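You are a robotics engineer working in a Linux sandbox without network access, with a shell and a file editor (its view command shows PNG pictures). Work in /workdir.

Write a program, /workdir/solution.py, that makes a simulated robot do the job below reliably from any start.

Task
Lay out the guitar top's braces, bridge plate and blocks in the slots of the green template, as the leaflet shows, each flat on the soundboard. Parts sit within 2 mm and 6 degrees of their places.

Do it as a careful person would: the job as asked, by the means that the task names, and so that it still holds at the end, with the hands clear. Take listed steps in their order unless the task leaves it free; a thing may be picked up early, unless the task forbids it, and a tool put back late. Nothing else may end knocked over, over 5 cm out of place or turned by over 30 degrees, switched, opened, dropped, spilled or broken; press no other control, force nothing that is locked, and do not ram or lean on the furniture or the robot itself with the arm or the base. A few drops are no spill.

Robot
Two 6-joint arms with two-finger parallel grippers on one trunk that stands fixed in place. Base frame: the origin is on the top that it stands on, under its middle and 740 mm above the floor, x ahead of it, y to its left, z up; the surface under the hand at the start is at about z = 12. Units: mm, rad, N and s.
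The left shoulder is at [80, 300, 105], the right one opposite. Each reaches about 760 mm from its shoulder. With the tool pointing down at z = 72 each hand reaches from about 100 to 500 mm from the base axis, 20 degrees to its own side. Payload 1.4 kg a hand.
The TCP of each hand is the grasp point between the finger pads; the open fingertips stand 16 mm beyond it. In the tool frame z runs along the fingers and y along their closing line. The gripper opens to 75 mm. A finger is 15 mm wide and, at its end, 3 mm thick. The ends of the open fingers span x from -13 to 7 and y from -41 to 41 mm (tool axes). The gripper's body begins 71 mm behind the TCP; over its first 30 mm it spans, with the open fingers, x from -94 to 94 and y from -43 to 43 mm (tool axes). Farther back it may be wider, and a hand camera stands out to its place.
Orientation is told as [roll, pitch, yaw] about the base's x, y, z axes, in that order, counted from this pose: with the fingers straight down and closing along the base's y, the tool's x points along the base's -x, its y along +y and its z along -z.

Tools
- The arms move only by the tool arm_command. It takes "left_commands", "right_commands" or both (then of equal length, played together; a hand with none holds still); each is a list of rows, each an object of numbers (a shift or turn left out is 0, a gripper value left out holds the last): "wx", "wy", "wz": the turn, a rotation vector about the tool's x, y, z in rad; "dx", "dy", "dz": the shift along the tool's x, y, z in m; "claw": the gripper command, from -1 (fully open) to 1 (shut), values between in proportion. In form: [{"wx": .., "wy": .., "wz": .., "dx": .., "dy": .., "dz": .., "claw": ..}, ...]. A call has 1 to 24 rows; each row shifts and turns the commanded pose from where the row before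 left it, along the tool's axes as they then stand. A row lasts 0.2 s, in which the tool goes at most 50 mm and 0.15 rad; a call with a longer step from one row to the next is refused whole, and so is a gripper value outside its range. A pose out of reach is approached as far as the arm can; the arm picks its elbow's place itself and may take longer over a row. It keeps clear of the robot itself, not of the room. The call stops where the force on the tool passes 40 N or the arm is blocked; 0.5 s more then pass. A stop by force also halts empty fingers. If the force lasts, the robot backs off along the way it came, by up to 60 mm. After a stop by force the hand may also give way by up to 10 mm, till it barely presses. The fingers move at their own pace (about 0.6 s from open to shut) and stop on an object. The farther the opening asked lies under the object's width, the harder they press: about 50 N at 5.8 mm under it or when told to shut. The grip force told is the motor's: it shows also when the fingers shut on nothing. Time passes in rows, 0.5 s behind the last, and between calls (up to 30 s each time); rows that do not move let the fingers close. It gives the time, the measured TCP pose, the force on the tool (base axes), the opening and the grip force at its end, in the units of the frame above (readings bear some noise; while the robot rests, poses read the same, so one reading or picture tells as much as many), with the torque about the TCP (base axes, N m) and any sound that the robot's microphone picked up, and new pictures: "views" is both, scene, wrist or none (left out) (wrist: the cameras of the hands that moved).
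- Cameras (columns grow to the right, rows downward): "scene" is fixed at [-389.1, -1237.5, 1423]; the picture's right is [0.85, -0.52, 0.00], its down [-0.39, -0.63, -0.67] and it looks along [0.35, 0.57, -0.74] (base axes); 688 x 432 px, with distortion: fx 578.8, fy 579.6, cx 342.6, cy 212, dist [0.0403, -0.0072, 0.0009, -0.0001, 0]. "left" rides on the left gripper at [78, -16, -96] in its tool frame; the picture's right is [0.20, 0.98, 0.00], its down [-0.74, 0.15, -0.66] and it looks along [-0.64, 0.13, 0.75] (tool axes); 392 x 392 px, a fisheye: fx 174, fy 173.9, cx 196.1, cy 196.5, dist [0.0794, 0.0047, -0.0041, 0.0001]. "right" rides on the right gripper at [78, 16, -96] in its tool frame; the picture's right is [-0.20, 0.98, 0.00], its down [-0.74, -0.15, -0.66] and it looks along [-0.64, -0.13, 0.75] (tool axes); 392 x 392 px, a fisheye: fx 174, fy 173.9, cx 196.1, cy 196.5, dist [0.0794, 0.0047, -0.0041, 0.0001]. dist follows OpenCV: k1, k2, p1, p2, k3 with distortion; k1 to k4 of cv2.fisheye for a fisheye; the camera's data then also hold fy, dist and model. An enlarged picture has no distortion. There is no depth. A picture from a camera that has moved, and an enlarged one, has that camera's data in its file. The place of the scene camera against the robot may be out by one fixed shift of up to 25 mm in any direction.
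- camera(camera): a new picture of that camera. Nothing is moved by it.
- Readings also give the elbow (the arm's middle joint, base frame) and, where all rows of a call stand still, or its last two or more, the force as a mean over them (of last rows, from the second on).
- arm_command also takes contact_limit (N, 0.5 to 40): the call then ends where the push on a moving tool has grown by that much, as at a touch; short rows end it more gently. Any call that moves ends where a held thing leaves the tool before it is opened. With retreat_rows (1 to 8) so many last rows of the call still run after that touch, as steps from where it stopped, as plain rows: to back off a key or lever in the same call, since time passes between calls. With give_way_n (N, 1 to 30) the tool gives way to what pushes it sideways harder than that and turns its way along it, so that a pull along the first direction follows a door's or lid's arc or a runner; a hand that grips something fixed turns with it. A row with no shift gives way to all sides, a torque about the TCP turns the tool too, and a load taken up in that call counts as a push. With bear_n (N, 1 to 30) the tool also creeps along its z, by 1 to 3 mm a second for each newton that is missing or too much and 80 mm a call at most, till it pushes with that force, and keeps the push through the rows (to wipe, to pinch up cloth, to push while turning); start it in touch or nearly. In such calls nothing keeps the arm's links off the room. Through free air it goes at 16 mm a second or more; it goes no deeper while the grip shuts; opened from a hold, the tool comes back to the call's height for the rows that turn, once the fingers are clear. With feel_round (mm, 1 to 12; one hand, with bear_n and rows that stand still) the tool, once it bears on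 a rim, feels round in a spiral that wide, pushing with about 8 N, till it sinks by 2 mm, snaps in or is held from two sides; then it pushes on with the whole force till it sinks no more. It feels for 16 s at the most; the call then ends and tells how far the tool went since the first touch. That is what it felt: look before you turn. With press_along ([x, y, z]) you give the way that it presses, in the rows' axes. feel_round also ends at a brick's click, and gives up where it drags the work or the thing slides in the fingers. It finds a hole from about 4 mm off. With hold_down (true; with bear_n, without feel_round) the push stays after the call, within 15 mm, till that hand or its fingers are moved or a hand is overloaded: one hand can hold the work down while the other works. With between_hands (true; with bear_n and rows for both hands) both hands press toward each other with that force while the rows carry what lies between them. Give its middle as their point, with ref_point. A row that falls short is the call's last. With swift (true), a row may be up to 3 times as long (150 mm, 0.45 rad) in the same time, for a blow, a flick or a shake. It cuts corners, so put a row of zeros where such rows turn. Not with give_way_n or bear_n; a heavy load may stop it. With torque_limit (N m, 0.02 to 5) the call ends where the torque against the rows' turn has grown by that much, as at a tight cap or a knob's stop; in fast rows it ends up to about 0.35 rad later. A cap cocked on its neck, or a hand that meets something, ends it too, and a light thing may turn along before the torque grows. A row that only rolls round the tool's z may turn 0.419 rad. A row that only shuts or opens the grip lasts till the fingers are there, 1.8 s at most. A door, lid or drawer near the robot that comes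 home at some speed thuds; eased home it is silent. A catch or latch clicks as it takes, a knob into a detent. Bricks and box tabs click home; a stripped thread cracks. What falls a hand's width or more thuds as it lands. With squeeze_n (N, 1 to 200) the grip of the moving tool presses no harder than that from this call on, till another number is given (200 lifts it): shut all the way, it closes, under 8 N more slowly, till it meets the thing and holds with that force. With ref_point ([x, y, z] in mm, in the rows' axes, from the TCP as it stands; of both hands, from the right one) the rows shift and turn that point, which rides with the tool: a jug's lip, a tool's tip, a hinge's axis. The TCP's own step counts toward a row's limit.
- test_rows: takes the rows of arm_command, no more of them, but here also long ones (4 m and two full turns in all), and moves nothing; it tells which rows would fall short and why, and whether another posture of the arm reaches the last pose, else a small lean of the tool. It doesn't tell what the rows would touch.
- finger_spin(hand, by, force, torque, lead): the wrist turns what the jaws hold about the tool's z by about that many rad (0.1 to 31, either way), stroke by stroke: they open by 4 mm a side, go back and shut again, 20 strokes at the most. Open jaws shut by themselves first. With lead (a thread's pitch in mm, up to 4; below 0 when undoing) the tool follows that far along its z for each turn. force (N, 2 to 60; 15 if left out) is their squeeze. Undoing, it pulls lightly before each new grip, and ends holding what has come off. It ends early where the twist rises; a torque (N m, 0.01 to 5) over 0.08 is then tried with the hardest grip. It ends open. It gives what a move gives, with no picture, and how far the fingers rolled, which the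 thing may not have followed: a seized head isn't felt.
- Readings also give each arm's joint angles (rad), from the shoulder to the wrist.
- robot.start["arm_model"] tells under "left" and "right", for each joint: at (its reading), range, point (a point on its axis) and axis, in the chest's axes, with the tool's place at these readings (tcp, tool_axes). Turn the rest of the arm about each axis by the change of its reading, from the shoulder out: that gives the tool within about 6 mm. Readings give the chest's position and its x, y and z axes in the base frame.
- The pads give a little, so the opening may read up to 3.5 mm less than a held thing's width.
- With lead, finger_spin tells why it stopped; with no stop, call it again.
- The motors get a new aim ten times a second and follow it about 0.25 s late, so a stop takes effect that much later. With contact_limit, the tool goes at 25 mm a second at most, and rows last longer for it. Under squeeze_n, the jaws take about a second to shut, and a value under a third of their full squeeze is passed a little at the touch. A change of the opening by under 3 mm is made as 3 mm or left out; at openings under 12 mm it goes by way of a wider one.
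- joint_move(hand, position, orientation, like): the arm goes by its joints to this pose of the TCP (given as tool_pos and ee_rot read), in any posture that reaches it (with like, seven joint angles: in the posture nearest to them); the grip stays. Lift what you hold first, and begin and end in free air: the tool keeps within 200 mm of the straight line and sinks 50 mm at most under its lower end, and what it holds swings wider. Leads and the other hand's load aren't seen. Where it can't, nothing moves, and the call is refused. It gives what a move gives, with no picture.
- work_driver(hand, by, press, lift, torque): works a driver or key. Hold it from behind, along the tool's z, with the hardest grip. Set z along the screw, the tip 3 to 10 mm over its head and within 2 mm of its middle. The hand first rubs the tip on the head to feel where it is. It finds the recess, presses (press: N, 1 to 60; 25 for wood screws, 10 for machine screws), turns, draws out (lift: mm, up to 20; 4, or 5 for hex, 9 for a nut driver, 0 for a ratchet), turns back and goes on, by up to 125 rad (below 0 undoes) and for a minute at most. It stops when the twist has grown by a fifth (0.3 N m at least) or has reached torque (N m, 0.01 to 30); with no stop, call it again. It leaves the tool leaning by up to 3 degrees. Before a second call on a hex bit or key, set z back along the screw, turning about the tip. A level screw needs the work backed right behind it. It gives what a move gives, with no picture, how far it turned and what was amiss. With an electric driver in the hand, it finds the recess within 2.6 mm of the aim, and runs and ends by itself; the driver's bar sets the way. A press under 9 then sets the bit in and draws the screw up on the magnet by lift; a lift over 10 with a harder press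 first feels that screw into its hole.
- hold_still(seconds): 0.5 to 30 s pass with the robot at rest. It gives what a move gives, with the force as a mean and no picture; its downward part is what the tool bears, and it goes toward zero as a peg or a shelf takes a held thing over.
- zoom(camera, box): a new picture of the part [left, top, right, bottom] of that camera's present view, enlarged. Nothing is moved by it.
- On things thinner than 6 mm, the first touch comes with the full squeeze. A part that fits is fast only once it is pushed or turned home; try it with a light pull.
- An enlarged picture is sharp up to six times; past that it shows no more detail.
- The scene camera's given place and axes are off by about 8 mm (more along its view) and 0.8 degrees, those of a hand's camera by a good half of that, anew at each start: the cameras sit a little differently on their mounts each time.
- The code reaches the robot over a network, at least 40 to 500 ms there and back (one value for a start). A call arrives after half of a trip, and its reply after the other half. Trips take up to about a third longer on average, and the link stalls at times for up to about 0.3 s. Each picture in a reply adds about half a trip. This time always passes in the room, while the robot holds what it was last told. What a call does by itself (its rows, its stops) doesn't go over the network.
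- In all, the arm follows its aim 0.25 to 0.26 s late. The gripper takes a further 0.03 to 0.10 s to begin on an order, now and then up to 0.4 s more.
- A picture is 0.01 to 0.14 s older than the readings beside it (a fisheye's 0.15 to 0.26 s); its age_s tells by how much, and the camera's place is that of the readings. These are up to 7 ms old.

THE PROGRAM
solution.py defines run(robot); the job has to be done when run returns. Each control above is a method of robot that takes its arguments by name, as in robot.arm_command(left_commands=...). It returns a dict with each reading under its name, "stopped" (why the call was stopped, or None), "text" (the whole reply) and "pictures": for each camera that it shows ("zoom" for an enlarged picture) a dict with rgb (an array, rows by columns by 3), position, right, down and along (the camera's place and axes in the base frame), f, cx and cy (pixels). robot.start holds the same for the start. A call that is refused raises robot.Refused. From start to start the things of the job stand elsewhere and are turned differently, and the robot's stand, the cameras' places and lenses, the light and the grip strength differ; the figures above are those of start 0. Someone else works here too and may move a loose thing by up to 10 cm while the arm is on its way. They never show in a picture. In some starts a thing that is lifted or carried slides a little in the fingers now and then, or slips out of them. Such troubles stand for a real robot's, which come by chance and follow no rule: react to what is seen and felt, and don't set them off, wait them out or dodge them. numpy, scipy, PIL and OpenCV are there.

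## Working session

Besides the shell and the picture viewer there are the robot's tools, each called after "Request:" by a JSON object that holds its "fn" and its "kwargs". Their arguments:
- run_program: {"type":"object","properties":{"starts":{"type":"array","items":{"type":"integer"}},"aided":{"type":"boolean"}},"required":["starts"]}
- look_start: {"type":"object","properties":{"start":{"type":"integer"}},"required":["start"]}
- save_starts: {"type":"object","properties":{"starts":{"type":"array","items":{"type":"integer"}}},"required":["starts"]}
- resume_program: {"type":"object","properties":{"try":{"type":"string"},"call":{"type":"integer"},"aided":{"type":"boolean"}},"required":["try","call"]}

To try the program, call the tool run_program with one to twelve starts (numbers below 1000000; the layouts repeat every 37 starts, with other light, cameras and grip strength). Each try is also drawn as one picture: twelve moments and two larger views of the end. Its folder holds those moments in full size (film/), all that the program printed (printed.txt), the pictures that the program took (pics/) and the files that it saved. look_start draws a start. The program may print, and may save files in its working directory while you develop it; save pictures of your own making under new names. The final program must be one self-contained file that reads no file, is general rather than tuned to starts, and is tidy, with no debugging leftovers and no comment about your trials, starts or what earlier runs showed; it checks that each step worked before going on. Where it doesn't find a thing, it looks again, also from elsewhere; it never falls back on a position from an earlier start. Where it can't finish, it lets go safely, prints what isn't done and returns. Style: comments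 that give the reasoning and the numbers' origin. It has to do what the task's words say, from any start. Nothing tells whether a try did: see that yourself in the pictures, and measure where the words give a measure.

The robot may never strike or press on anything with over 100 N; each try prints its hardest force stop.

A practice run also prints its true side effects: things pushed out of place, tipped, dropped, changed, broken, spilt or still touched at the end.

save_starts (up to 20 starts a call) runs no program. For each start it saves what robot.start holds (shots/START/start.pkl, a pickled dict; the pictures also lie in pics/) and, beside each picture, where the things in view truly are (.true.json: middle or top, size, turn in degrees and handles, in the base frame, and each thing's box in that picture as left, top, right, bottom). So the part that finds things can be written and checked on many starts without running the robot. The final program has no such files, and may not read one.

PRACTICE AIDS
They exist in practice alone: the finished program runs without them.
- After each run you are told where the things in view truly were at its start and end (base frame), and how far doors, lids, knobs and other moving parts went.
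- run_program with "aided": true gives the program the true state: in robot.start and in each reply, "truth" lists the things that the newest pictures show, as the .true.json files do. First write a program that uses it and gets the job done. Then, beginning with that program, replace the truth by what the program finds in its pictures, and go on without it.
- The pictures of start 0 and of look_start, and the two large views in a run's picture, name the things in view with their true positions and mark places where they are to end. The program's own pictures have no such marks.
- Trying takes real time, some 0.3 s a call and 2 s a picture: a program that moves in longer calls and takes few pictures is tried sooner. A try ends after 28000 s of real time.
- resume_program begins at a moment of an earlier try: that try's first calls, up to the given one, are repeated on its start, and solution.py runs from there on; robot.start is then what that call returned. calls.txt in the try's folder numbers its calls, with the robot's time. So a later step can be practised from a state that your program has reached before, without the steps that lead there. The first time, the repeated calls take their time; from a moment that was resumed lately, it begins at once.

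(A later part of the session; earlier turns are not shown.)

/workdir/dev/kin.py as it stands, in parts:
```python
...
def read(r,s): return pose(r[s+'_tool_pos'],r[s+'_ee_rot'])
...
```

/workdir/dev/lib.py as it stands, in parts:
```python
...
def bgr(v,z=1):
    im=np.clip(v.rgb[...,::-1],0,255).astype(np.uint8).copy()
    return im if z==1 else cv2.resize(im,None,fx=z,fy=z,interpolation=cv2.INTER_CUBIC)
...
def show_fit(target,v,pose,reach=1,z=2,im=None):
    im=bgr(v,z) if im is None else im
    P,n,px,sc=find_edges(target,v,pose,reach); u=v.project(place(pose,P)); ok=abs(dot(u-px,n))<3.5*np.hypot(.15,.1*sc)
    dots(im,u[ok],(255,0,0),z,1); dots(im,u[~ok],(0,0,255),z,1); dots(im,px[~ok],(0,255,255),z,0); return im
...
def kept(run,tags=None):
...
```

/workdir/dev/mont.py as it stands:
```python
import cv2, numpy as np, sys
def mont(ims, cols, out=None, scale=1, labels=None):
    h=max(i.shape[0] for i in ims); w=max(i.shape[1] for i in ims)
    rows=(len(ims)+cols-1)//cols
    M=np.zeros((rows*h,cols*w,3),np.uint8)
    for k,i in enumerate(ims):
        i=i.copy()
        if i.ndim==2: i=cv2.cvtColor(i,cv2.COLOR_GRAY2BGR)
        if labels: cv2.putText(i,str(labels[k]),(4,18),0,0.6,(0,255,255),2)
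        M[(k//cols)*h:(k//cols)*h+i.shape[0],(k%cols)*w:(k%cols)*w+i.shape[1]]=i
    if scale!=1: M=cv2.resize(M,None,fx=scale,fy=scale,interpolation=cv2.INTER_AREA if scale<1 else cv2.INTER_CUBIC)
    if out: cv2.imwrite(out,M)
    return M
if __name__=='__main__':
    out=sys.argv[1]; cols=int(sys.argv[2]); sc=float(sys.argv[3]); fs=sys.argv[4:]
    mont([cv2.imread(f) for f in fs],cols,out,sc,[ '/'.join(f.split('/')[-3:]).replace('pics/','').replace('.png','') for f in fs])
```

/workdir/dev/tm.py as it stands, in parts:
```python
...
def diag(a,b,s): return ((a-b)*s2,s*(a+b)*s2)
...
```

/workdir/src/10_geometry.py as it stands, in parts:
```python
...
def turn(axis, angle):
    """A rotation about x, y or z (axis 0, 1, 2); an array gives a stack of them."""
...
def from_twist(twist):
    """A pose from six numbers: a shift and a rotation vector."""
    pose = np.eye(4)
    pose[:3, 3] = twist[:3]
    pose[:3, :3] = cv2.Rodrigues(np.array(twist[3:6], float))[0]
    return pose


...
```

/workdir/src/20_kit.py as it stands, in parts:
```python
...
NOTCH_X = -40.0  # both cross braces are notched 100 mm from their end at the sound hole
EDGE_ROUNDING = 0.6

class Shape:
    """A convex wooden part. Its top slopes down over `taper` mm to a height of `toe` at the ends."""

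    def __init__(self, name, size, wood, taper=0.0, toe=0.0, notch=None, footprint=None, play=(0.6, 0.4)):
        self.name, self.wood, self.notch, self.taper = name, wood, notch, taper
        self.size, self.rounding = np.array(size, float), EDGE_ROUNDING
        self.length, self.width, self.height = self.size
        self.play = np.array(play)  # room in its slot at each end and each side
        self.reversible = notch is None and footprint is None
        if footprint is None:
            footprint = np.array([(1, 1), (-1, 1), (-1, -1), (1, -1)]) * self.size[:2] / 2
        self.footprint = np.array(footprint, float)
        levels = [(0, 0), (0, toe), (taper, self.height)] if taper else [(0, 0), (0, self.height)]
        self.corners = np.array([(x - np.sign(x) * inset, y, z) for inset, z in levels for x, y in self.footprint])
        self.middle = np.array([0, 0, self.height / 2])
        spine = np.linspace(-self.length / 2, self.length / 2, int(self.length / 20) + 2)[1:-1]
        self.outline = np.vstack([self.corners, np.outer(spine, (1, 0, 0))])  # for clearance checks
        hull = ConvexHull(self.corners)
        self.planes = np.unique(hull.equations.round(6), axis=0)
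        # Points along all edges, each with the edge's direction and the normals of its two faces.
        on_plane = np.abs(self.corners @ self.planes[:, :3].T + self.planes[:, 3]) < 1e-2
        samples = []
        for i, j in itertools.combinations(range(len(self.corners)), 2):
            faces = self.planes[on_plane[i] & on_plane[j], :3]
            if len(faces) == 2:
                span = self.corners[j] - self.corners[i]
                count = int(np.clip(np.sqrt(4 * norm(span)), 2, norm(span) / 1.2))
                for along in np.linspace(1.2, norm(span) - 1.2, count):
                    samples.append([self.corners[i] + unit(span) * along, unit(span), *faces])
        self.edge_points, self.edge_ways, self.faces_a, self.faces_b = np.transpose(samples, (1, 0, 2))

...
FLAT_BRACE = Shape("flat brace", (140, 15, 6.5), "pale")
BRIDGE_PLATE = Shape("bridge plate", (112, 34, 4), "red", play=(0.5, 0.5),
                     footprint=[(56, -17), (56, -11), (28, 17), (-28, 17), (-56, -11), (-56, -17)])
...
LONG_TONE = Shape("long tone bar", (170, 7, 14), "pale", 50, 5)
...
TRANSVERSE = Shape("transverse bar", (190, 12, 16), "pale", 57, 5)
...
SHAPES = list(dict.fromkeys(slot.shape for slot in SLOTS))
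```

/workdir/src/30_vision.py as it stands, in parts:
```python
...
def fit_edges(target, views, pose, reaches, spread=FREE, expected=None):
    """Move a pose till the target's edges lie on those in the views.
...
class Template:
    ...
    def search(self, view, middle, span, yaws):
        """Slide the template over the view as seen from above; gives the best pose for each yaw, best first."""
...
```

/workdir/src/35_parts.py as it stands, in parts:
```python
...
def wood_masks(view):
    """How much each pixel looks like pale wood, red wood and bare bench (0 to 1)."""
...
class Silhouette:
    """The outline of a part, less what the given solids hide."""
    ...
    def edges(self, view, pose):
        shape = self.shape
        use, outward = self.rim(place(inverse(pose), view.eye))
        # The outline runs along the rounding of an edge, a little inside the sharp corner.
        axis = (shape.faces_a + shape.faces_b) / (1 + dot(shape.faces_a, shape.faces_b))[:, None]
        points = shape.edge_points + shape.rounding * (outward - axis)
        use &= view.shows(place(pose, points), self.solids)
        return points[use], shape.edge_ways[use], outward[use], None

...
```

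```bash
cd /workdir; cat src/40*.py src/50*.py
```

```text
# ----------------------------------------------------------------------------------------------
# An arm: its moves, its camera and its calibration
# ----------------------------------------------------------------------------------------------

class Setback(Exception):
    """A step did not work; whoever catches this looks at things anew."""


class Arm:
    """`q` and `aim` are joint angles as read and as commanded; the true ones are `zero` larger."""

    FULL_OPENING = 75.0
    ROW_UNITS = np.array([1000, 1000, 1000, 1, 1, 1])
    FRICTION = np.array([1.5, 2.5, 1.5, 8, 9, 8]) / 1000  # how far each joint stops short of its aim

    def __init__(self, robot, side):
        start = robot.start
        self.robot, self.side = robot, side
        chest = frame(np.transpose(start["chest axes"]), start["chest position"])
        self.linkage = Linkage(start["arm_model"][side], chest)
        self.zero = np.zeros(6)
        self.note(start)
        self.aim = self.q
        self.first_picture = start["pictures"][side]
        self.mount = self.finger_mount = inverse(self.tool) @ View(self.first_picture).pose
        self.part = self.grip = None  # what it holds, and that part's pose in the tool's frame

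    def note(self, reply):
        read = frame(Rotation.from_euler("xyz", reply[f"{self.side}_ee_rot"]).as_matrix(), reply[f"{self.side}_tool_pos"])
        self.q = self.linkage.solve(read @ TOOL_DOWN)
        self.opening = reply[f"{self.side}_width"]
        self.force = np.array(reply.get(f"{self.side}_mean force", reply[f"{self.side}_ft_force"]))

    def tool_at(self, q):
        return self.linkage.tool(q + self.zero)

    @property
    def tool(self):
        return self.tool_at(self.q)

    @property
    def posture(self):
        return self.q + self.zero

    def solve(self, tool):
        """True postures for true tool poses, and the room left to the limits, which go by the readings."""
        postures = self.linkage.solve(tool)
        return postures, self.linkage.room(postures - self.zero)

    def send(self, aims, opening=None, **options):
        """Play one row for each aim. Gives the reason if the robot stopped on the way."""
        if self.linkage.room(aims[-1]) < -0.01:
            raise Setback(f"the {self.side} arm does not reach that far")
        for first in range(0, len(aims), 24):
            rows, commanded = [], self.linkage.tool(self.aim)
            for pose in self.linkage.tool(np.array(aims[first:first + 24])):
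                # The robot rounds a row to 0.1 mm and 0.1 mrad; the next row makes up for that.
                step = (to_twist(inverse(commanded) @ pose) / self.ROW_UNITS).round(4)
                commanded = commanded @ from_twist(step * self.ROW_UNITS)
                rows.append(dict(zip(("dx", "dy", "dz", "wx", "wy", "wz"), step.tolist())))
            if opening is not None:
                rows[0]["claw"] = float(np.clip(1 - 2 * opening / self.FULL_OPENING, -1, 1))
            try:
                reply = self.robot.arm_command(**{f"{self.side}_commands": rows}, **options)
            except self.robot.Refused as refusal:
                raise Setback(f"a move was refused: {refusal}")
            self.note(reply)
            stopped = reply["stopped"] or next((reply[key] for key in reply if "out of reach" in key), None)
            if not stopped and norm((self.linkage.tool(self.q) - commanded)[:3, 3]) > 20:
                stopped = "the hand is far from its aim"
            self.aim = self.q if stopped else self.linkage.solve(commanded)
            if stopped:
                log('stop', stopped)  #DEV
                return stopped
        return None

    def follow(self, postures, pace=35.0, rest=3):
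        """Go through true postures at up to `pace` mm a row, easing in and out, and come to rest."""
        corners = np.array([self.aim, *(np.array(postures) - self.zero)])
        dense = np.vstack([corners[:1], *(np.linspace(a, b, 21)[1:] for a, b in zip(corners, corners[1:]))])
        poses = self.linkage.tool(dense)
        steps = to_twist(inverse(poses[:-1]) @ poses[1:])
        effort = np.r_[0, np.cumsum(np.maximum(norm(steps[:, :3]), 260 * norm(steps[:, 3:])))] / pace
        count = int(np.ceil(effort[-1])) + 2
        speeds = np.minimum(np.minimum(np.arange(1, count + 1), np.arange(count, 0, -1)), 3)
        marks = np.cumsum(speeds) / speeds.sum() * effort[-1]
        aims = np.transpose([np.interp(marks, effort, angles) for angles in dense.T])
        stopped = self.send([*aims, *[aims[-1]] * rest])
        if stopped:
            raise Setback(f"the {self.side} arm was stopped: {stopped}")

    def open_to(self, opening, squeeze=200):
        self.send([self.aim] * 3, opening, squeeze_n=squeeze)

    def look(self):
        return View(self.robot.camera(camera=self.side)["pictures"][self.side], self)

    def zoom(self, points, least=0.19):
        """An enlarged view of the points, at least so many rad to each side (0.19 is six times)."""
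        lens = View(self.first_picture, self)

        def window(points):
            local = place(inverse(lens.pose), points)
            plane = local[:, :2] / np.maximum(local[:, 2:], 0.05 * norm(local)[:, None])
            return np.array([plane.min(0), plane.max(0)])

        # The picture spans the box's corners without the fisheye's bend, so work back from that span.
        low, high = np.clip(window(points), -1.9, 1.9)
        middle = (low + high) / 2
        wanted = middle + np.array([[-1], [1]]) * np.clip(0.55 * max(high - low), least * np.hypot(1, norm(middle)), 1.3)
        centre = lens.project(place(lens.pose, (*middle, 1)))
        box = least_squares(lambda box: (window(lens.eye + lens.rays(box[[[0, 1], [0, 3], [2, 1], [2, 3]]])) - wanted).ravel(),
                            np.clip(np.r_[centre - 8, centre + 8], 1, lens.size[0] - 1), bounds=(0, lens.size[0])).x
        log('box', box, wanted.ravel())  #DEV
        return View(self.robot.zoom(camera=self.side, box=box.tolist())["pictures"]["zoom"], self)

    def find_mount(self):
        """See where the camera truly sits by looking at the fingers at three openings."""
        views = []
        for opening in (self.FULL_OPENING, 40, 10):
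            self.open_to(opening)
            views.append(self.zoom(place(self.tool, [(7, y, z) for y in (-42, 42) for z in (20, -10)])))
        fit = Fingers().fit(views)
        log('mount', self.side, fit.share, tw(inverse(views[0].tool) @ fit.pose))  #DEV
        if fit.share > 0.7:
            self.mount = self.finger_mount = inverse(fit.pose) @ views[0].pose
        return fit.share > 0.7


class Calibration:
    """The joints' zero errors, the cameras' mounts and the template's pose, from sightings of it."""

    def __init__(self, arms, template_pose):
        self.arms, self.template_pose = arms, template_pose
        self.sightings = {arm.side: [] for arm in arms}
        self.values = np.r_[template_pose[:3, 3], yaw_of(template_pose), np.zeros(12 * len(arms))]

    def add(self, view, fit):
        camera = inverse(fit.pose) @ view.pose
        # The fit's uncertainty, carried over to the camera, plus the arm's own play (1 mm, 4 mrad).
        back = camera[:3, :3].T
        carry = np.block([[back, back @ np.cross(camera[:3, 3], np.eye(3))], [np.zeros((3, 3)), back]])
        spread = carry @ inverse(fit.information) @ carry.T + np.diag([1] * 3 + [0.004 ** 2] * 3)
        self.sightings[view.side].append((view.q, camera, inverse(np.linalg.cholesky(spread))))

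    def misfit(self, values):
        template = flat_pose(*values[:4])
        errors = [[(values[2] - TEMPLATE_HEIGHT) / 0.3]]
        for arm, own in zip(self.arms, values[4:].reshape(-1, 12)):
            errors.append(own / ([0.02, 0.012, 0.012, 0.04, 0.04, 0.04] + [0.2] * 3 + [0.006] * 3))
            if self.sightings[arm.side]:
                q, cameras, weights = map(np.array, zip(*self.sightings[arm.side]))
                told = arm.linkage.tool(q + own[:6]) @ from_twist(own[6:]) @ arm.finger_mount
                errors.append((weights @ to_twist(inverse(template @ cameras) @ told)[..., None]).ravel())
        return np.concatenate(errors)

    def solve(self):
        self.values = least_squares(self.misfit, self.values, loss="soft_l1", f_scale=2, x_scale="jac", max_nfev=40).x
        self.template_pose = flat_pose(*self.values[:4])
        for arm, own in zip(self.arms, self.values[4:].reshape(-1, 12)):
            arm.zero, arm.mount = own[:6], from_twist(own[6:]) @ arm.finger_mount


# ----------------------------------------------------------------------------------------------
# Free space, and ways through it
# ----------------------------------------------------------------------------------------------

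LOW_THINGS = 32.0  # the height of everything on the bench but the blocks and the leaflets
# Balls (tool x, y, z, radius) that cover the gripper with its camera, and a finger from its pad out.
HAND_BALLS = np.array([(x, y, -72, 20) for x in (-78, -44, -10) for y in (-28, 0, 28)]
                      + [(-44, 0, -110, 45), (-44, 0, -166, 50), (45, 0, -100, 20), (84, 14, -104, 22), (84, -14, -104, 22)])
FINGER_BALLS = np.array([(x, radius, z, radius) for z, back, radius in
                         ((14.4, -3.5, 1.6), (8, -10, 2.2), (0, -18, 3), (-14, -33, 4.2), (-28, -55, 7.5), (-45, -80, 11))
                         for x in np.linspace(back, FINGERTIP_X[1] - radius, 3)])


def hand_balls(opening):
    finger = FINGER_BALLS + [0, opening / 2, 0, 0]
    return np.vstack([HAND_BALLS, finger, finger * [1, -1, 1, 1]])


def ground_mask(view, doubt=0.0):
    """The pixels that show the bench, the template, or something small with bench all round it.

    Those within `doubt` (rad) of anything else are left out.
    """
    rgb, clear = cv2.GaussianBlur(view.rgb, (0, 0), 0.8), view.clear_pixels(3)
    warm = (rgb[..., :2].max(-1) + 8) / (rgb[..., 2] + 8) > 1.18  # wall, floor and paper stay under 1.1
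    mask = ((warm | (greenness(rgb) > 0.08) & (rgb[..., 1] > rgb[..., 2])) & clear).astype(np.uint8)
    outlines = cv2.findContours(cv2.erode(mask, None), cv2.RETR_EXTERNAL, cv2.CHAIN_APPROX_SIMPLE)[0]
    # Drawings on the leaflets have these colours too, but make small patches.
    large = [outline for outline in outlines if cv2.contourArea(outline) > 0.08 * mask.size]
    mask = cv2.dilate(cv2.drawContours(np.zeros_like(mask), large, -1, 1, cv2.FILLED), None) > 0
    return mask & (distance_transform_edt(mask | ~clear) > doubt * view.focal[0])


class Space:
    """What the arms must keep clear of: the robot, the parts, and all that was not seen to be free.

    A line of sight that ends on the bench runs through free air, and nothing hangs over the bench.
    So each cell of a plan keeps the lowest height at which such a line has crossed it.
    """

    CELL, LAYER = 10.0, 20.0
    CORNER = np.array([-300.0, -1150.0, 0.0])
    FOLD_RADIUS, FOLD_HEIGHT = 265.0, 240.0  # the room round and over its foot that a folded arm takes

    def __init__(self, arms):
        self.arms, self.parts = arms, []
        self.cells = self.CORNER + self.CELL * np.stack([*np.mgrid[:126, :231], np.zeros((126, 231))], -1)
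        self.levels = np.arange(0, 641, self.LAYER)
        self.random = np.random.default_rng(0)
        self.forget()

    def forget(self):
        self.free_from = np.full(self.cells.shape[:2], np.inf)
        for arm in self.arms:
            self.free_from[norm(self.cells - arm.linkage.foot) < self.FOLD_RADIUS] = self.FOLD_HEIGHT
        # The robot's base has its own model, and behind it there is only the open room.
        self.free_from[(self.distance_to_base(self.cells) < 40) | (self.cells[..., 0] < 0)] = 0
        self.distances = None

    def carve(self, view, doubt=0.0):
        mask = ground_mask(view, doubt).astype(np.float32)
        for z in self.levels[self.levels < view.eye[2] - 30]:
            points = self.cells + z * UP
            steep = norm(points - view.eye) < 2.6 * (view.eye[2] - z)  # flat lines magnify any error
            self.free_from[(self.free_from > z) & steep & (sample(mask, view.project(points)) > 0.9)] = z
        self.distances = None

    def distance_to_unseen(self, points):
        if self.distances is None:
            free = self.levels >= np.where(self.free_from > 40, self.free_from, 0)[..., None]
            self.distances = distance_transform_edt(free, (self.CELL, self.CELL, self.LAYER)) - self.CELL / 2
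        index = (points - self.CORNER) / (self.CELL, self.CELL, self.LAYER)
        return map_coordinates(self.distances, np.moveaxis(index, -1, 0), order=1, mode="nearest")

    def distance_to_base(self, points):
        """From the mast, and from the arms' feet with their plates (sizes from pictures)."""
        distances = [box_distance(points, np.eye(4), (-300, -45, 0), (45, 45, 900))]
        for foot in (arm.linkage.foot for arm in self.arms):
            distances += [segment_distance(points, foot, foot + 105 * UP) - 55,
                          box_distance(points, shift(*foot), (-37, -101, 0), (37, 101, 22))]
        return np.minimum.reduce(distances)

    def distance_to_robot(self, points, moving):
        distance = self.distance_to_base(points)
        for arm in self.arms:
            if arm is not moving:
                joints = [pose[:3, 3] for pose in arm.linkage.frames(arm.posture)[1:]] + [(arm.tool @ arm.mount)[:3, 3]]
                for a, b in zip(joints, joints[1:]):
                    distance = np.minimum(distance, segment_distance(points, a, b) - 60)
        return distance

    def distance_to_parts(self, points, but=None):
        distance = np.full(points.shape[:-1], 1e3)
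        for part in self.parts:
            if part is not but:
                half = part.shape.size / 2
                distance = np.minimum(distance, box_distance(points, part.pose, half * [-1, -1, 0], half * [1, 1, 2]))
        return distance

    def clearance(self, arm, postures, opening, part=None, grip=None, floor=LOW_THINGS):
        """For each posture, the least gap between the arm, with its load, and anything else."""
        _, shoulder, elbow, forearm, _, tool = (pose for pose in arm.linkage.frames(postures))
        shoulder, elbow, forearm = (pose[:, None, :3, 3] for pose in (shoulder, elbow, forearm))
        balls = hand_balls(opening)
        points, radii = place_each(tool, balls[:, :3]), balls[:, 3]
        if grip is not None:
            load = place_each(tool @ grip, part.shape.outline)
            points, radii = np.concatenate([points, load], 1), np.r_[radii, np.zeros(load.shape[1])]
        own = (segment_distance(points, shoulder, elbow) - 42 - radii).min(1)
        links = elbow + (forearm - elbow) * np.array([[0.5], [0.75], [1]])
        points, radii = np.concatenate([points, links], 1), np.r_[radii, 45, 45, 50]
        gaps = np.minimum.reduce([self.distance_to_unseen(points), self.distance_to_robot(points, arm),
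                                  self.distance_to_parts(points, part), points[..., 2] - floor])
        return np.minimum(own, (gaps - radii).min(1))

    def route(self, arm, goal, floor=LOW_THINGS):
        """Postures that lead to the goal: the shortest free way through a net of random ones."""
        def clearance(postures):
            return self.clearance(arm, postures, arm.opening, arm.part, arm.grip, floor)

        ends = np.array([arm.posture, goal])
        for count, scatter in ((0, 0), (200, 0.12), (500, 0.3), (1000, 0.6)):
            mixes = self.random.uniform(size=(count, 1)) + self.random.normal(0, scatter, (count, 4))[:, [0, 1, 1, 1, 2, 3]]
            nodes = ends[0] + np.clip(mixes, 0, 1) * (ends[1] - ends[0])
            nodes += self.random.normal(0, scatter, (count, 6)) * [0.3, 1, 1, 0.6, 0.3, 0.6]
            nodes = nodes[arm.linkage.room(nodes - arm.zero) > 0.06]
            nodes = np.vstack([ends, nodes])
            margins = np.minimum(clearance(nodes) - 1, 12)
            usable = np.r_[0, 1, 2 + np.flatnonzero(margins[2:] == 12)[:70]]
            nodes, margins = nodes[usable], margins[usable]
            swing = norm((nodes[:, None] - nodes) * [450, 450, 350, 260, 200, 160])  # about the way in mm
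            height = arm.linkage.tool(nodes)[:, 2, 3]
            cost = (swing + 20) * (1 + (height[:, None] + height) / (200 if arm.part else 2000))
            free = set()
            for _ in range(250):
                previous, way = dijkstra(cost, indices=1, return_predecessors=True)[1], [0]
                if previous[0] < 0:
                    break
                while way[-1] != 1:
                    a, b = way[-1], previous[way[-1]]
                    steps = int(swing[a, b] / 12) + 2
                    if (a, b) not in free:
                        if (clearance(np.linspace(nodes[a], nodes[b], steps)) < np.linspace(margins[a], margins[b], steps)).any():
                            cost[a, b] = cost[b, a] = np.inf
                            break
                        free.add((a, b))
                    way.append(b)
                else:
                    return nodes[way[1:]]
        raise Setback(f"no free way for the {arm.side} arm")

    def viewpoints(self, arm, target, distance, toward, spin, floor):
        """Postures from which the camera looks at the target from about that way and distance, best first."""
        count = 3000
        ways = unit(toward + self.random.normal(size=(count, 3)) * self.random.uniform(0, 0.6, (count, 1)))
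        spans = distance * np.exp(self.random.normal(0.1, 0.3, count))
        # The middle of the picture's part that the gripper leaves clear is 0.15 rad off the tool's z.
        tools = (shift(*(target + ways * spans[:, None]).T) @ turn(2, np.arctan2(ways[:, 1], ways[:, 0]))
                 @ turn(1, np.arccos(ways[:, 2])) @ turn(2, self.random.uniform(-np.pi, np.pi, count))
                 @ TOOL_DOWN @ turn(1, 0.15) @ shift(*-arm.mount[:3, 3]))
        postures, room = arm.solve(tools)
        cost = 3 * norm(ways - toward) + 3 * abs(np.log(spans / distance)) + 0.25 * norm(postures - arm.posture)
        if spin is not None:
            cost += abs(postures[:, 5] - spin)
        order = [i for i in np.argsort(cost) if room[i] > 0.06]
        return postures[order][self.clearance(arm, postures[order], arm.opening, floor=floor) > 15]
```

```bash
cd /workdir; cat src/60*.py dev/devlog.py dev/lib.py dev/e6.py dev/t6.py build.py
```

```text
# ----------------------------------------------------------------------------------------------
# Getting to know the bench
# ----------------------------------------------------------------------------------------------

class Part:
    def __init__(self, shape, pose):
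        self.shape, self.pose = shape, pose


class Survey:
    """Moves the arms about, and finds the template and the parts with the hands' cameras."""

    FOLDED = np.array([0, -0.55, 1.35, 1.68, 0, 0])  # the hand 300 mm up and within 240 mm of the foot
    OVER_BLOCKS = 85.0

    def __init__(self, robot):
        self.robot = robot
        self.arms = [Arm(robot, side) for side in ("left", "right")]
        self.space = Space(self.arms)
        self.parts = self.space.parts
        self.template = Template()
        self.calibration = None

    def folded(self, arm, azimuth, spin):
        """A folded posture; both angles count toward the arm's own side."""
        return self.FOLDED + arm.zero + np.sign(arm.linkage.foot[1]) * np.array([azimuth, 0, 0, 0, 0, spin])

    def park(self, arm):
        posture = self.folded(arm, 1.3, 0)
        if norm(arm.posture - posture) > 0.2:
            arm.follow(self.space.route(arm, posture), rest=0)

    def travel(self, arm, posture, floor=LOW_THINGS):
        """Take an arm to a posture by a free way, with the other one folded away."""
        for other in self.arms:
            if other is not arm:
                self.park(other)
        arm.follow(self.space.route(arm, posture, floor), 25 if arm.part else 35)

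    def look_at(self, arm, target, distance, toward=UP, spin=None):
        for posture in self.space.viewpoints(arm, target, distance, toward, spin, self.OVER_BLOCKS)[:3]:
            try:
                return self.travel(arm, posture, self.OVER_BLOCKS)
            except Setback:
                continue
        raise Setback("no place to look from")

    def begin(self):
        """Fold the arms, look all round, and calibrate on the template."""
        for arm in self.arms:
            mounted = arm.find_mount()
            drawn_in = self.FOLDED + arm.posture * [1, 0, 0, 0, 0, 1]
            arm.follow([drawn_in, self.folded(arm, 1.3, 0)])
            if not mounted and not arm.find_mount():
                raise Setback(f"the {arm.side} camera does not show its fingers")
        sweep = []
        for arm in self.arms:
            for azimuth in np.linspace(1.5, -0.9, 5):
                arm.follow([self.folded(arm, azimuth, 1.5)])
                sweep.append((arm, arm.look()))
                self.space.carve(sweep[-1][1], doubt=0.08)  # an uncalibrated hand is some degrees off
            arm.follow([self.folded(arm, 1.3, 0)], rest=0)
        scene = View(self.robot.camera(camera="scene")["pictures"]["scene"])
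        for view in [scene, *sorted((view for _, view in sweep), key=lambda v: -(greenness(v.rgb) > 0.15).sum())[:3]]:
            if self.calibrate(self.template.search(view, (300, 0), 600, np.radians(np.arange(0, 360, 4)))[0]):
                break
        else:
            raise Setback("the template was not found")
        self.space.forget()
        for arm, view in sweep:
            view.anchor(arm)
            self.space.carve(view)
            keep('sweep', view)  #DEV

    def calibrate(self, guess):
        """Sight the template with both arms from several sides. Tells whether it is where guessed."""
        self.calibration = Calibration(self.arms, guess)
        for arm in sorted(self.arms, key=lambda a: norm(a.linkage.foot - guess[:3, 3])):
            inward = unit(arm.linkage.foot - guess[:3, 3])
            for distance, slant, spin in ((350, 0.5, 0), (240, 0.3, 1.5), (300, 0.9, -1.5), (220, 0.3, 0)):
                pose = self.calibration.template_pose
                try:
                    self.look_at(arm, place(pose, (20, 0, 0)), distance, unit(UP + slant * inward), spin)
                    self.sight_template([arm.zoom(place(pose, self.template.points), least=0.5)], 150)
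                    self.calibration.solve()
                except Setback as setback:
                    log(setback)  #DEV
                    continue
            if not self.calibration.sightings[arm.side]:
                return False
        return True

    def sight_template(self, views, span=40):
        fit = self.template.find(views, self.calibration.template_pose, span)
        keep('sight', views, fit)  #DEV
        log('sight', views[0].side, fit.share, fit.count, tw(inverse(self.calibration.template_pose) @ fit.pose))  #DEV
        if fit.share < 0.6 or fit.count < 100:
            raise Setback("the template does not show")
        self.calibration.add(views[0], fit)
        return fit.pose
import pickle,time,traceback,copy,os,sys,json
np.set_printoptions(suppress=True,linewidth=200,precision=2)
class DEV: calls=0; pics=0; truth={}; kept=[]; t0=time.time(); f=None; reply=None; clock=0; job=None
def tw(p): return to_twist(p)*[1,1,1,57.3,57.3,57.3]
def pp(p): return np.r_[p[:3,3],Rotation.from_matrix(p[:3,:3]).as_euler('xyz',degrees=True)].round(1)
def log(*a):
    if DEV.f is None: DEV.f=open('log.txt','w')
    print(f'[{DEV.calls}]',*[round(float(x),2) if isinstance(x,(float,np.floating)) else ' '.join(str(x).split()).replace('[ ','[') for x in a],file=DEV.f,flush=True)
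def keep(tag,*a):
    def slim(x):
        if isinstance(x,(list,tuple)): return [slim(y) for y in x]
        if isinstance(x,View): return {'view':{k:v for k,v in x.__dict__.items() if k in('size','focal','centre','lens','dist','pose','gripper','side','q','opening','tool','number')}}
        if isinstance(x,Shape): return {'shape':x.name}
        if isinstance(x,Fit): return {'fit':x.__dict__}
        return x
    with open('kept.pkl','ab') as f: pickle.dump((tag,DEV.calls,slim(a)),f)
class Spy:
    def __init__(s,robot):
        s.r=robot; s.start=robot.start; s.Refused=robot.Refused; s.see(robot.start)
    def see(s,r):
        DEV.reply=r; DEV.clock=r.get('clock',DEV.clock)
        for n,p in (r.get('pictures') or {}).items(): p['number']=f'{DEV.calls:03d}_{n}'; DEV.pics+=1; os.makedirs('my',exist_ok=True); cv2.imwrite('my/'+p['number']+'.png',p['rgb'][...,::-1])
        t=r.get('truth')
        if t:
            t=t if isinstance(t,list) else t.get('things',[])
            DEV.last_truth=t
    def __getattr__(s,name):
        def call(**kw):
            r=getattr(s.r,name)(**kw); DEV.calls+=1; s.see(r)
            if r.get('stopped'): log('STOPPED',r['stopped'][:200])
            if 'sound' in r.get('text','').lower() or 'heard' in r.get('text','').lower(): log('SOUND',[l for l in r['text'].splitlines() if 'sound' in l.lower() or 'heard' in l.lower()])
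            return r
        return call
def dev_wrap(fn):
    def wrapped(robot):
        DEV.t0=time.time(); c0=time.process_time()
        pickle.dump(robot.start,open('start.pkl','wb'))
        try: fn(Spy(robot))
        except Exception: log(traceback.format_exc()); print(traceback.format_exc()[-900:])
        finally: log('end: pics',DEV.pics,'clock',DEV.clock,'real',time.time()-DEV.t0,'cpu',time.process_time()-c0)
    return wrapped
import glob,pickle,sys,json,time
sys.path.insert(0,'/workdir/dev')
for f in sorted(glob.glob('/workdir/src/*.py')):
    exec(compile(open(f).read(),f,'exec'))
from mont import mont
np.set_printoptions(suppress=True,linewidth=170,precision=2)
def start(s): return pickle.load(open(f'/workdir/shots/{s}/start.pkl','rb'))
def bgr(v,z=1):
    im=np.clip(v.rgb[...,::-1],0,255).astype(np.uint8).copy()
    return im if z==1 else cv2.resize(im,None,fx=z,fy=z,interpolation=cv2.INTER_CUBIC)
def dots(im,px,col,z=1,r=0):
    for p in px:
        if np.isfinite(p).all() and abs(p).max()<1e4: cv2.circle(im,((p+.5)*z-.5).round().astype(int),r,col,-1)
def show_fit(target,v,pose,reach=1,z=2,im=None):
    im=bgr(v,z) if im is None else im
    P,n,px,sc=find_edges(target,v,pose,reach); u=v.project(place(pose,P)); ok=abs(dot(u-px,n))<3.5*np.hypot(.15,.1*sc)
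    dots(im,u[ok],(255,0,0),z,1); dots(im,u[~ok],(0,0,255),z,1); dots(im,px[~ok],(0,255,255),z,0); return im
exec(open('/workdir/dev/devlog.py').read())
def log(*a): print(*[round(float(x),2) if isinstance(x,(float,np.floating)) else x for x in a])
def keep(*a): pass
def kept(run,tags=None):
    d=glob.glob(f'/workdir/runs/{run}')[0]; out=[]
    def fat(x):
        if isinstance(x,list): return [fat(y) for y in x]
        if isinstance(x,dict) and 'view' in x:
            v=View.__new__(View); v.__dict__.update(x['view']); v.rgb=cv2.imread(f"{d}/my/{v.number}.png")[...,::-1].astype(np.float32); return v
        if isinstance(x,dict) and 'shape' in x: return [s for s in SHAPES if s.name==x['shape']][0]
        if isinstance(x,dict) and 'fit' in x: f=Fit(None); f.__dict__.update(x['fit']); return f
        return x
    with open(d+'/kept.pkl','rb') as f:
        while True:
            try: tag,n,a=pickle.load(f)
            except EOFError: break
            if tags is None or (tags(tag,n) if callable(tags) else tag in tags): out.append((tag,n,*fat(a)))
    return out
def show_map(m):
    im=cv2.applyColorMap(np.clip(np.nan_to_num(m,posinf=400)/400*255,0,255).astype(np.uint8),cv2.COLORMAP_JET)[::-1,::-1]
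    return cv2.resize(im,None,fx=3.39,fy=3.11,interpolation=cv2.INTER_NEAREST)
class FakeRobot:
    class Refused(Exception): pass
    def __init__(s,st): s.start=st
def rstart(run): return pickle.load(open(glob.glob(f'/workdir/runs/{run}')[0]+'/start.pkl','rb'))
def true_parts(truth):
    out=[]
    for t in truth:
        sh=[s for s in SHAPES if s.name==t['name']]
        if sh:
            s=sh[0]; yaw=np.radians(t['yaw'])+(np.pi/2 if s.wood=='red' else 0)
            out.append(Part(s,flat_pose(*t['centre'][:2],max(0,t['centre'][2]-s.height/2),yaw)))
    return out
def run(robot):
    S=Survey(robot); S.begin(); sp=S.space
    log('cal',S.calibration.values[:4],S.calibration.values[4:].reshape(2,12)*([1000]*6+[1]*3+[1000]*3))
    keep('map',sp.free_from.copy())
    robot.camera(camera='scene'); parts=true_parts(DEV.last_truth); log(len(parts))
    T=S.calibration.template_pose
    for arm in S.arms:
        for tgt,d in(((-100,0,0),220),((100,40,0),220)):
            try:
                S.look_at(arm,place(T,tgt),d); v=arm.look(); S.sight_template([v]); S.calibration.solve(); v.anchor(arm); sp.carve(v); keep('tview',v)
            except Setback as e: log(e)
        mine=[p for p in parts if min(S.arms,key=lambda a:norm(a.linkage.foot-p.pose[:3,3])) is arm]
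        while mine:
            p=min(mine,key=lambda p:norm(p.pose[:3,3]-arm.tool[:3,3])); mine.remove(p)
            try:
                t=time.time(); S.look_at(arm,p.pose[:3,3],260,unit(UP+.5*p.pose[:3,1]*np.sign(dot(p.pose[:3,1],arm.linkage.foot-p.pose[:3,3]))))
                v=arm.look(); sp.carve(v); z=arm.zoom(place(p.pose,p.shape.corners*1.1)); keep('part',v,z,p.shape,p.pose); log(p.shape.name,v.eye-p.pose[:3,3],time.time()-t)
            except Setback as e: log(p.shape.name,e)
    log('cal',S.calibration.values[:4],S.calibration.values[4:].reshape(2,12)*([1000]*6+[1]*3+[1000]*3))
    keep('map',sp.free_from.copy()); keep('sightings',S.calibration.sightings,[a.finger_mount for a in S.arms],S.calibration.values)
from lib import *
RUNS=['011_start1','012_start4','014_start36','014_start32','014_start19','014_start7']
rng=np.random.default_rng(0); D={}; ims=[]
for run in RUNS:
    for _,n,v,z,sh,pose in kept(run,['part']):
        if z.focal[0]<170: z=v
        s=Silhouette(sh); m=wood_masks(z)[sh.wood]; t=time.time()
        flat=sh is FLAT_BRACE
        P=np.array([pose@turn(2,np.pi*(i%2))@from_twist(rng.normal(size=6)*[4,4,0,.5*flat,.05*flat,.02]) for i in range(300)])
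        p=s.search(z,m,P,np.array([2,2,2*flat,.2*flat,.04*flat,3/sh.length]),rng)
        f=fit_edges(s,[z],p,(2,1.2,.8,.5),(9,9,5,.5,.1,1) if flat else (9,9,2,.01,.01,1))
        D.setdefault(sh.name,[]).append((z,f,p,s.match(z,m,f.pose[None],.8)[0],time.time()-t))
for k,l in D.items():
    print(k,'share',np.array([x[1].share for x in l]),'match',np.array([x[3] for x in l]),'z',np.array([x[1].pose[2,3] for x in l]).round(1),round(l[0][4],2))
pickle.dump(D,open('/tmp/D.pkl','wb'))
for z,f,*_ in D['flat brace']: ims.append(show_fit(Silhouette(FLAT_BRACE),z,f.pose,1,1.5)); print(pp(f.pose))
mont(ims,3,'../view/a.png')
"""python build.py [experiment.py] -> solution.py ; python build.py final -> without the DEV lines"""
import glob,sys,re
text=''.join(open(f).read() for f in sorted(glob.glob('/workdir/src/*.py')))
arg=sys.argv[1] if len(sys.argv)>1 else ''
if arg=='final':
    text=''.join(l for l in text.splitlines(True) if '#DEV' not in l)
else:
    text+='\n'+open('/workdir/dev/devlog.py').read()
    if arg: text+='\n'+open(arg).read()
    text+='\nrun=dev_wrap(run)\n'
compile(text,'solution.py','exec')
open('/workdir/solution.py','w').write(text); print(len(text.splitlines()),'lines')
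```

View /workdir/start0/pics/000_scene.png

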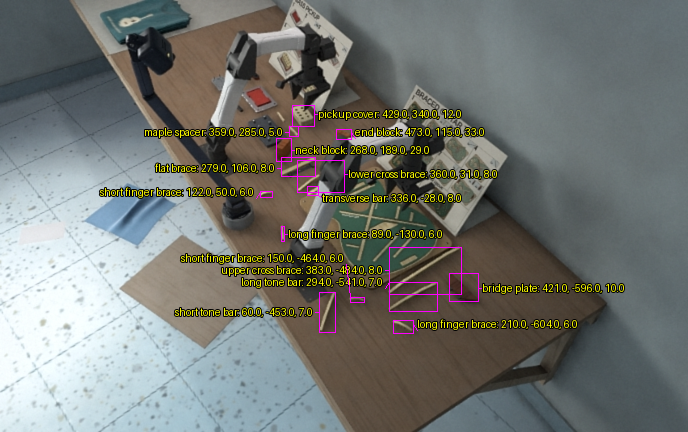

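```bash
cd /workdir/dev; rm -f ../view/a.png; cat > t7.py <<'E'
from lib import *
ims=[]
for run in ['014_start36','014_start7']:
    k=kept(run,['part'])
    for _,n,v,z,sh,pose in k:
        if sh.name in('upper cross brace','long tone bar','transverse bar','short finger brace') and len(ims)<12:
            ims+=[bgr(v),bgr(z)]; print(run,sh.name,z.size,z.focal)
mont(ims,4,'../view/a.png')
E
python t7.py; cat mont.py
```

```text
014_start36 upper cross brace [392 392] [91.4 91.4]
014_start36 long tone bar [392 392] [309.7 309.7]
014_start36 short finger brace [392 392] [753.8 753.8]
014_start36 transverse bar [392 392] [294.4 294.4]
014_start36 short finger brace [392 392] [757.7 757.7]
014_start7 transverse bar [392 392] [281. 281.]
import cv2, numpy as np, sys
def mont(ims, cols, out=None, scale=1, labels=None):
    h=max(i.shape[0] for i in ims); w=max(i.shape[1] for i in ims)
    rows=(len(ims)+cols-1)//cols
    M=np.zeros((rows*h,cols*w,3),np.uint8)
    for k,i in enumerate(ims):
        i=i.copy()
        if i.ndim==2: i=cv2.cvtColor(i,cv2.COLOR_GRAY2BGR)
        if labels: cv2.putText(i,str(labels[k]),(4,18),0,0.6,(0,255,255),2)
        M[(k//cols)*h:(k//cols)*h+i.shape[0],(k%cols)*w:(k%cols)*w+i.shape[1]]=i
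    if scale!=1: M=cv2.resize(M,None,fx=scale,fy=scale,interpolation=cv2.INTER_AREA if scale<1 else cv2.INTER_CUBIC)
    if out: cv2.imwrite(out,M)
    return M
if __name__=='__main__':
    out=sys.argv[1]; cols=int(sys.argv[2]); sc=float(sys.argv[3]); fs=sys.argv[4:]
    mont([cv2.imread(f) for f in fs],cols,out,sc,[ '/'.join(f.split('/')[-3:]).replace('pics/','').replace('.png','') for f in fs])
```

View /workdir/view/a.png

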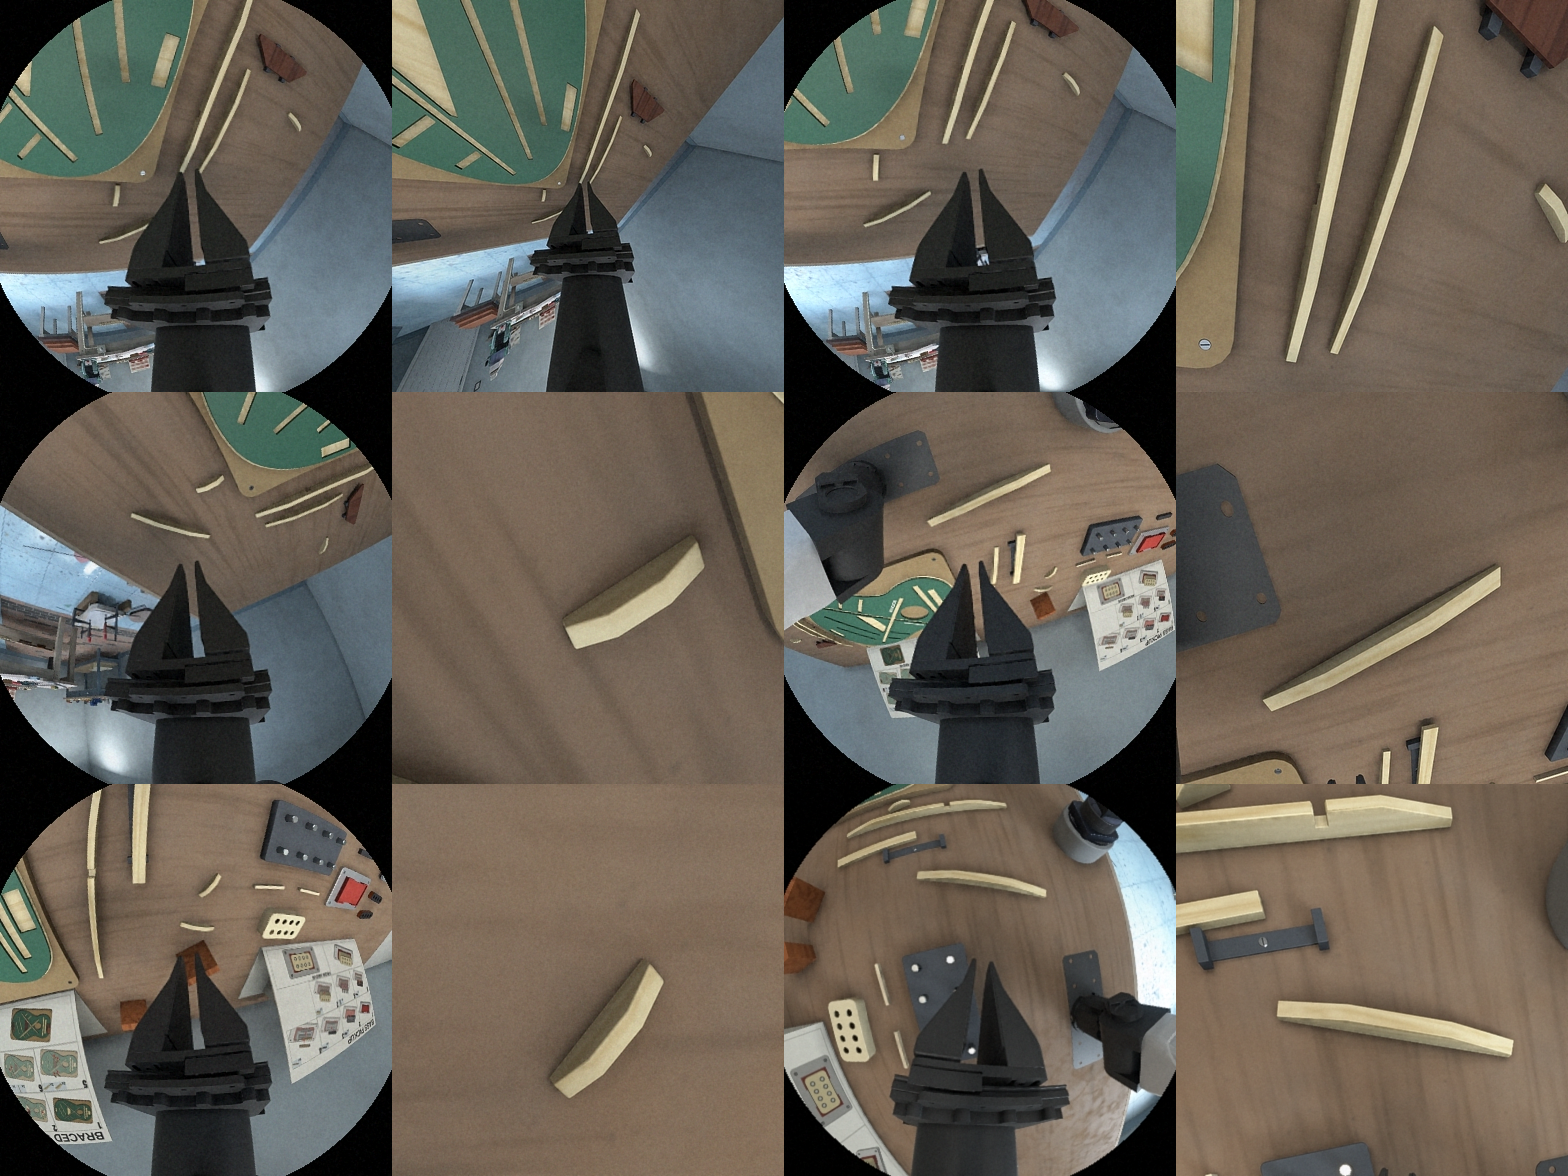

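```bash
cd /workdir/dev; cat > t8.py <<'E'
from lib import *
RUNS=['011_start1','012_start4','014_start36','014_start32','014_start19','014_start7']
rng=np.random.default_rng(0); D={}
for run in RUNS:
    for _,n,v,z,sh,pose in kept(run,['part']):
        if z.focal[0]<170: z=v
        s=Silhouette(sh); m=wood_masks(z)[sh.wood]
        flat=sh is FLAT_BRACE
        P=np.array([pose@turn(2,np.pi*(i%2))@from_twist(rng.normal(size=6)*[7,7,0,.5*flat,.05*flat,.025]) for i in range(1500)])
        p=s.search(z,m,P,np.array([3,3,2*flat,.2*flat,.04*flat,3/sh.length]),rng)
        f=fit_edges(s,[z],p,(2,1.2,.8,.5),(9,9,5,.5,.1,1) if flat else (9,9,3,.015,.015,1))
        D.setdefault(sh.name,[]).append((z,f))
for sh in SHAPES:
    l=[x for x in D[sh.name] if x[1].share>.5]
    if not sh.taper: print(sh.name,len(l),len(D[sh.name]),[round(x[1].share,2) for x in l]); continue
    res=[]
    for tp in sh.taper*np.array([.8,.9,1,1.1,1.2]):
        row=[]
        for toe in (2,3,4,5,6):
            s2=Shape(sh.name,sh.size,'pale',tp,toe); s=Silhouette(s2)
            row.append(np.mean([fit_edges(s,[z],f.pose,(1.2,.8,.5),(9,9,3,.015,.015,1)).error for z,f in l]))
        res.append(row)
    print(sh.name,len(l),len(D[sh.name]),sh.taper*np.array([.8,.9,1,1.1,1.2])); print(np.array(res))
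E
time python t8.py
```

```text
flat brace 6 6 [np.float64(0.86), np.float64(1.0), np.float64(0.99), np.float64(1.0), np.float64(0.99), np.float64(0.87)]
bridge plate 6 6 [np.float64(0.96), np.float64(0.93), np.float64(0.92), np.float64(0.78), np.float64(0.98), np.float64(0.85)]
lower cross brace 6 6 [48. 54. 60. 66. 72.]
[[2.31 2.19 2.05 2.01 2.03]
 [2.25 2.06 1.89 1.72 1.77]
 [2.43 2.21 1.99 1.8  1.74]
 [2.58 2.48 2.25 2.08 1.96]
 [2.75 2.67 2.5  2.32 2.17]]
upper cross brace 6 6 [48. 54. 60. 66. 72.]
[[1.9  1.78 1.62 1.56 1.57]
 [1.9  1.7  1.5  1.41 1.39]
 [2.06 1.96 1.78 1.67 1.63]
 [2.33 2.2  2.05 1.92 1.8 ]
 [2.49 2.39 2.28 2.15 1.97]]
long finger brace 12 12 [14.4 16.2 18.  19.8 21.6]
[[1.77 1.54 1.22 0.93 1.18]
 [1.65 1.42 1.04 0.56 0.8 ]
 [1.89 1.6  1.19 0.59 0.58]
 [2.07 1.93 1.58 0.88 0.78]
 [2.12 1.99 1.82 1.19 1.  ]]
short finger brace 11 11 [ 9.6 10.8 12.  13.2 14.4]
[[1.75 1.49 1.19 0.94 1.2 ]
 [1.65 1.36 0.98 0.61 0.89]
 [1.7  1.43 1.01 0.49 0.57]
 [2.   1.67 1.26 0.72 0.62]
 [2.08 1.91 1.62 0.98 0.79]]
long tone bar 6 6 [40. 45. 50. 55. 60.]
[[2.08 1.89 1.78 1.8  1.9 ]
 [1.98 1.72 1.47 1.35 1.47]
 [2.02 1.73 1.27 0.98 1.08]
 [2.33 1.97 1.54 1.22 1.17]
 [2.45 2.22 2.   1.57 1.44]]
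short tone bar 6 6 [32. 36. 40. 44. 48.]
[[1.88 1.7  1.46 1.26 1.34]
 [1.78 1.55 1.18 0.83 0.86]
 [1.93 1.69 1.16 0.63 0.58]
 [2.24 2.06 1.66 1.02 0.86]
 [2.39 2.19 2.04 1.48 1.15]]
transverse bar 6 6 [45.6 51.3 57.  62.7 68.4]
[[2.02 1.84 1.61 1.64 1.86]
 [1.82 1.6  1.24 1.1  1.21]
 [2.06 1.75 1.29 0.94 0.97]
 [2.42 2.27 1.8  1.45 1.33]
 [2.49 2.41 2.2  1.86 1.67]]
neck block 6 6 [np.float64(1.0), np.float64(0.99), np.float64(1.0), np.float64(1.0), np.float64(1.0), np.float64(1.0)]
end block 6 6 [np.float64(1.0), np.float64(1.0), np.float64(1.0), np.float64(1.0), np.float64(0.99), np.float64(1.0)]
real	0m14.217s
user	0m14.142s
sys	0m0.312s
```

```bash
cd /workdir/dev; cat > t9.py <<'E'
exec(open('t8.py').read().split('for sh in SHAPES')[0])
from scipy.optimize import minimize
for sh in SHAPES:
    l=[x for x in D[sh.name] if x[1].share>.5]
    if sh is BRIDGE_PLATE: continue
    flat=sh is FLAT_BRACE
    def mk(x):
        s2=Shape(sh.name,(sh.length,x[0],x[1]),sh.wood,x[2] if sh.taper else 0,x[3]); s2.rounding=x[4]; return s2
    def fits(x):
        s=Silhouette(mk(x))
        return [fit_edges(s,[z],f.pose,(1.2,.6),(30,30,30,.5 if flat else .03,.1,1)) for z,f in l]
    def cost(x): return np.mean([f.error for f in fits(x)])
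    x0=np.array([sh.width,sh.height,min(sh.length*.3,55),5.3,.6])
    r=minimize(cost,x0,method='Nelder-Mead',options=dict(maxfev=70,initial_simplex=[x0,*(x0+np.diag([.3,.5,1,.4,.3]))]))
    print(sh.name,round(cost(x0),2),round(r.fun,2),r.x,'z',np.array([f.pose[2,3] for f in fits(r.x)]).round(1))
E
time python t9.py
```

```text
flat brace 0.55 0.53 [14.92  6.8  40.8   6.09  0.75] z [ 1.   7.6 10.1  6.   4.5  3.3]
lower cross brace 1.66 1.6 [ 7.73 16.22 56.39  5.53  0.38] z [-0.3 -3.1  2.5  0.2  2.6 -1.2]
upper cross brace 1.36 1.29 [ 8.09 15.57 55.52  5.47  0.73] z [ 1.6  4.3  6.1 -4.4  5.   6.1]
long finger brace 0.23 0.21 [ 7.04 11.86 17.3   5.32  0.67] z [-0.4  3.8 -2.3  6.5  8.7  0.7  2.3 -2.4 -3.9  6.2 14.8  2.3]
short finger brace 0.33 0.3 [ 6.94 11.97 11.88  5.55  0.71] z [-0.6  3.2  1.   3.6  0.7  0.6 -5.8 -4.2  6.8  9.3  2.2]
long tone bar 0.92 0.86 [ 6.56 14.33 50.61  5.79  0.45] z [-0.2 -0.2 -1.5 -0.3  0.   5.2]
short tone bar 0.5 0.38 [ 6.86 13.94 38.95  5.61  0.69] z [-0.7  2.6  4.1 -2.8  4.6  4.4]
transverse bar 0.79 0.77 [12.02 15.87 54.91  5.37  0.76] z [ 3.5  0.5  2.3  1.  -1.8  0.3]
neck block 0.29 0.26 [25.93 58.38 17.26  5.31  0.64] z [ 2.   5.1  1.4  0.3 -5.2 -8.2]
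end block 0.24 0.2 [15.08 65.87 15.92  5.41  1.01] z [ 1.2  0.8  1.9 -1.5 -4.2 -5.3]
real	0m28.667s
user	0m28.546s
sys	0m0.312s
```

```bash
cd /workdir; python - <<'E'
import re
s=open('src/20_kit.py').read()
s=s.replace('''    """A convex wooden part. Its top slopes down over `taper` mm to a height of `toe` at the ends."""

    def __init__(self, name, size, wood, taper=0.0, toe=0.0, notch=None, footprint=None, play=(0.6, 0.4)):
        self.name, self.wood, self.notch, self.taper = name, wood, notch, taper
        self.size, self.rounding = np.array(size, float), EDGE_ROUNDING
        self.length, self.width, self.height = self.size
''','''    """A wooden part, taken as convex. A tapered one's top slopes down toward both ends."""

    def __init__(self, name, size, wood, tapered=False, notch=None, footprint=None, play=(0.6, 0.4)):
        self.name, self.wood, self.notch = name, wood, notch
        self.size = np.array(size, float)
        self.length, self.width, self.height = self.size
        self.taper = min(0.3 * self.length, 55.0) if tapered else 0.0  # the length of a slope
''')
s=s.replace("levels = [(0, 0), (0, toe), (taper, self.height)] if taper else","levels = [(0, 0), (0, TOE_HEIGHT), (self.taper, self.height)] if tapered else")
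s=s.replace("EDGE_ROUNDING = 0.6","TOE_HEIGHT = 5.4  # of a tapered part at its ends\nEDGE_ROUNDING = 0.7")
s=re.sub(r'"pale", \d+, 5','"pale", tapered=True',s)
open('src/20_kit.py','w').write(s)
s=open('src/35_parts.py').read().replace('shape.rounding','EDGE_ROUNDING'); open('src/35_parts.py','w').write(s)
E
cd dev; cat > t10.py <<'E'
exec(open('t8.py').read().split('for sh in SHAPES')[0])
ims=[]
for sh in (LONG_TONE,TRANSVERSE):
  for z,f in sorted(D[sh.name],key=lambda x:x[1].share)[:3]:
    ims.append(show_fit(Silhouette(sh),z,f.pose,1.5,1.4)); print(f.share,f.error)
mont(ims,3,'../view/a.png')
E
rm ../view/a.png; python t10.py
```

```text
0.8409090909090909 1.344100274709789
0.8409090909090909 1.1729132057312008
0.875 1.3819335790281777
0.8260869565217391 1.2537411461337242
0.8913043478260869 0.9863902062902116
0.9456521739130435 0.6915830448179918
```

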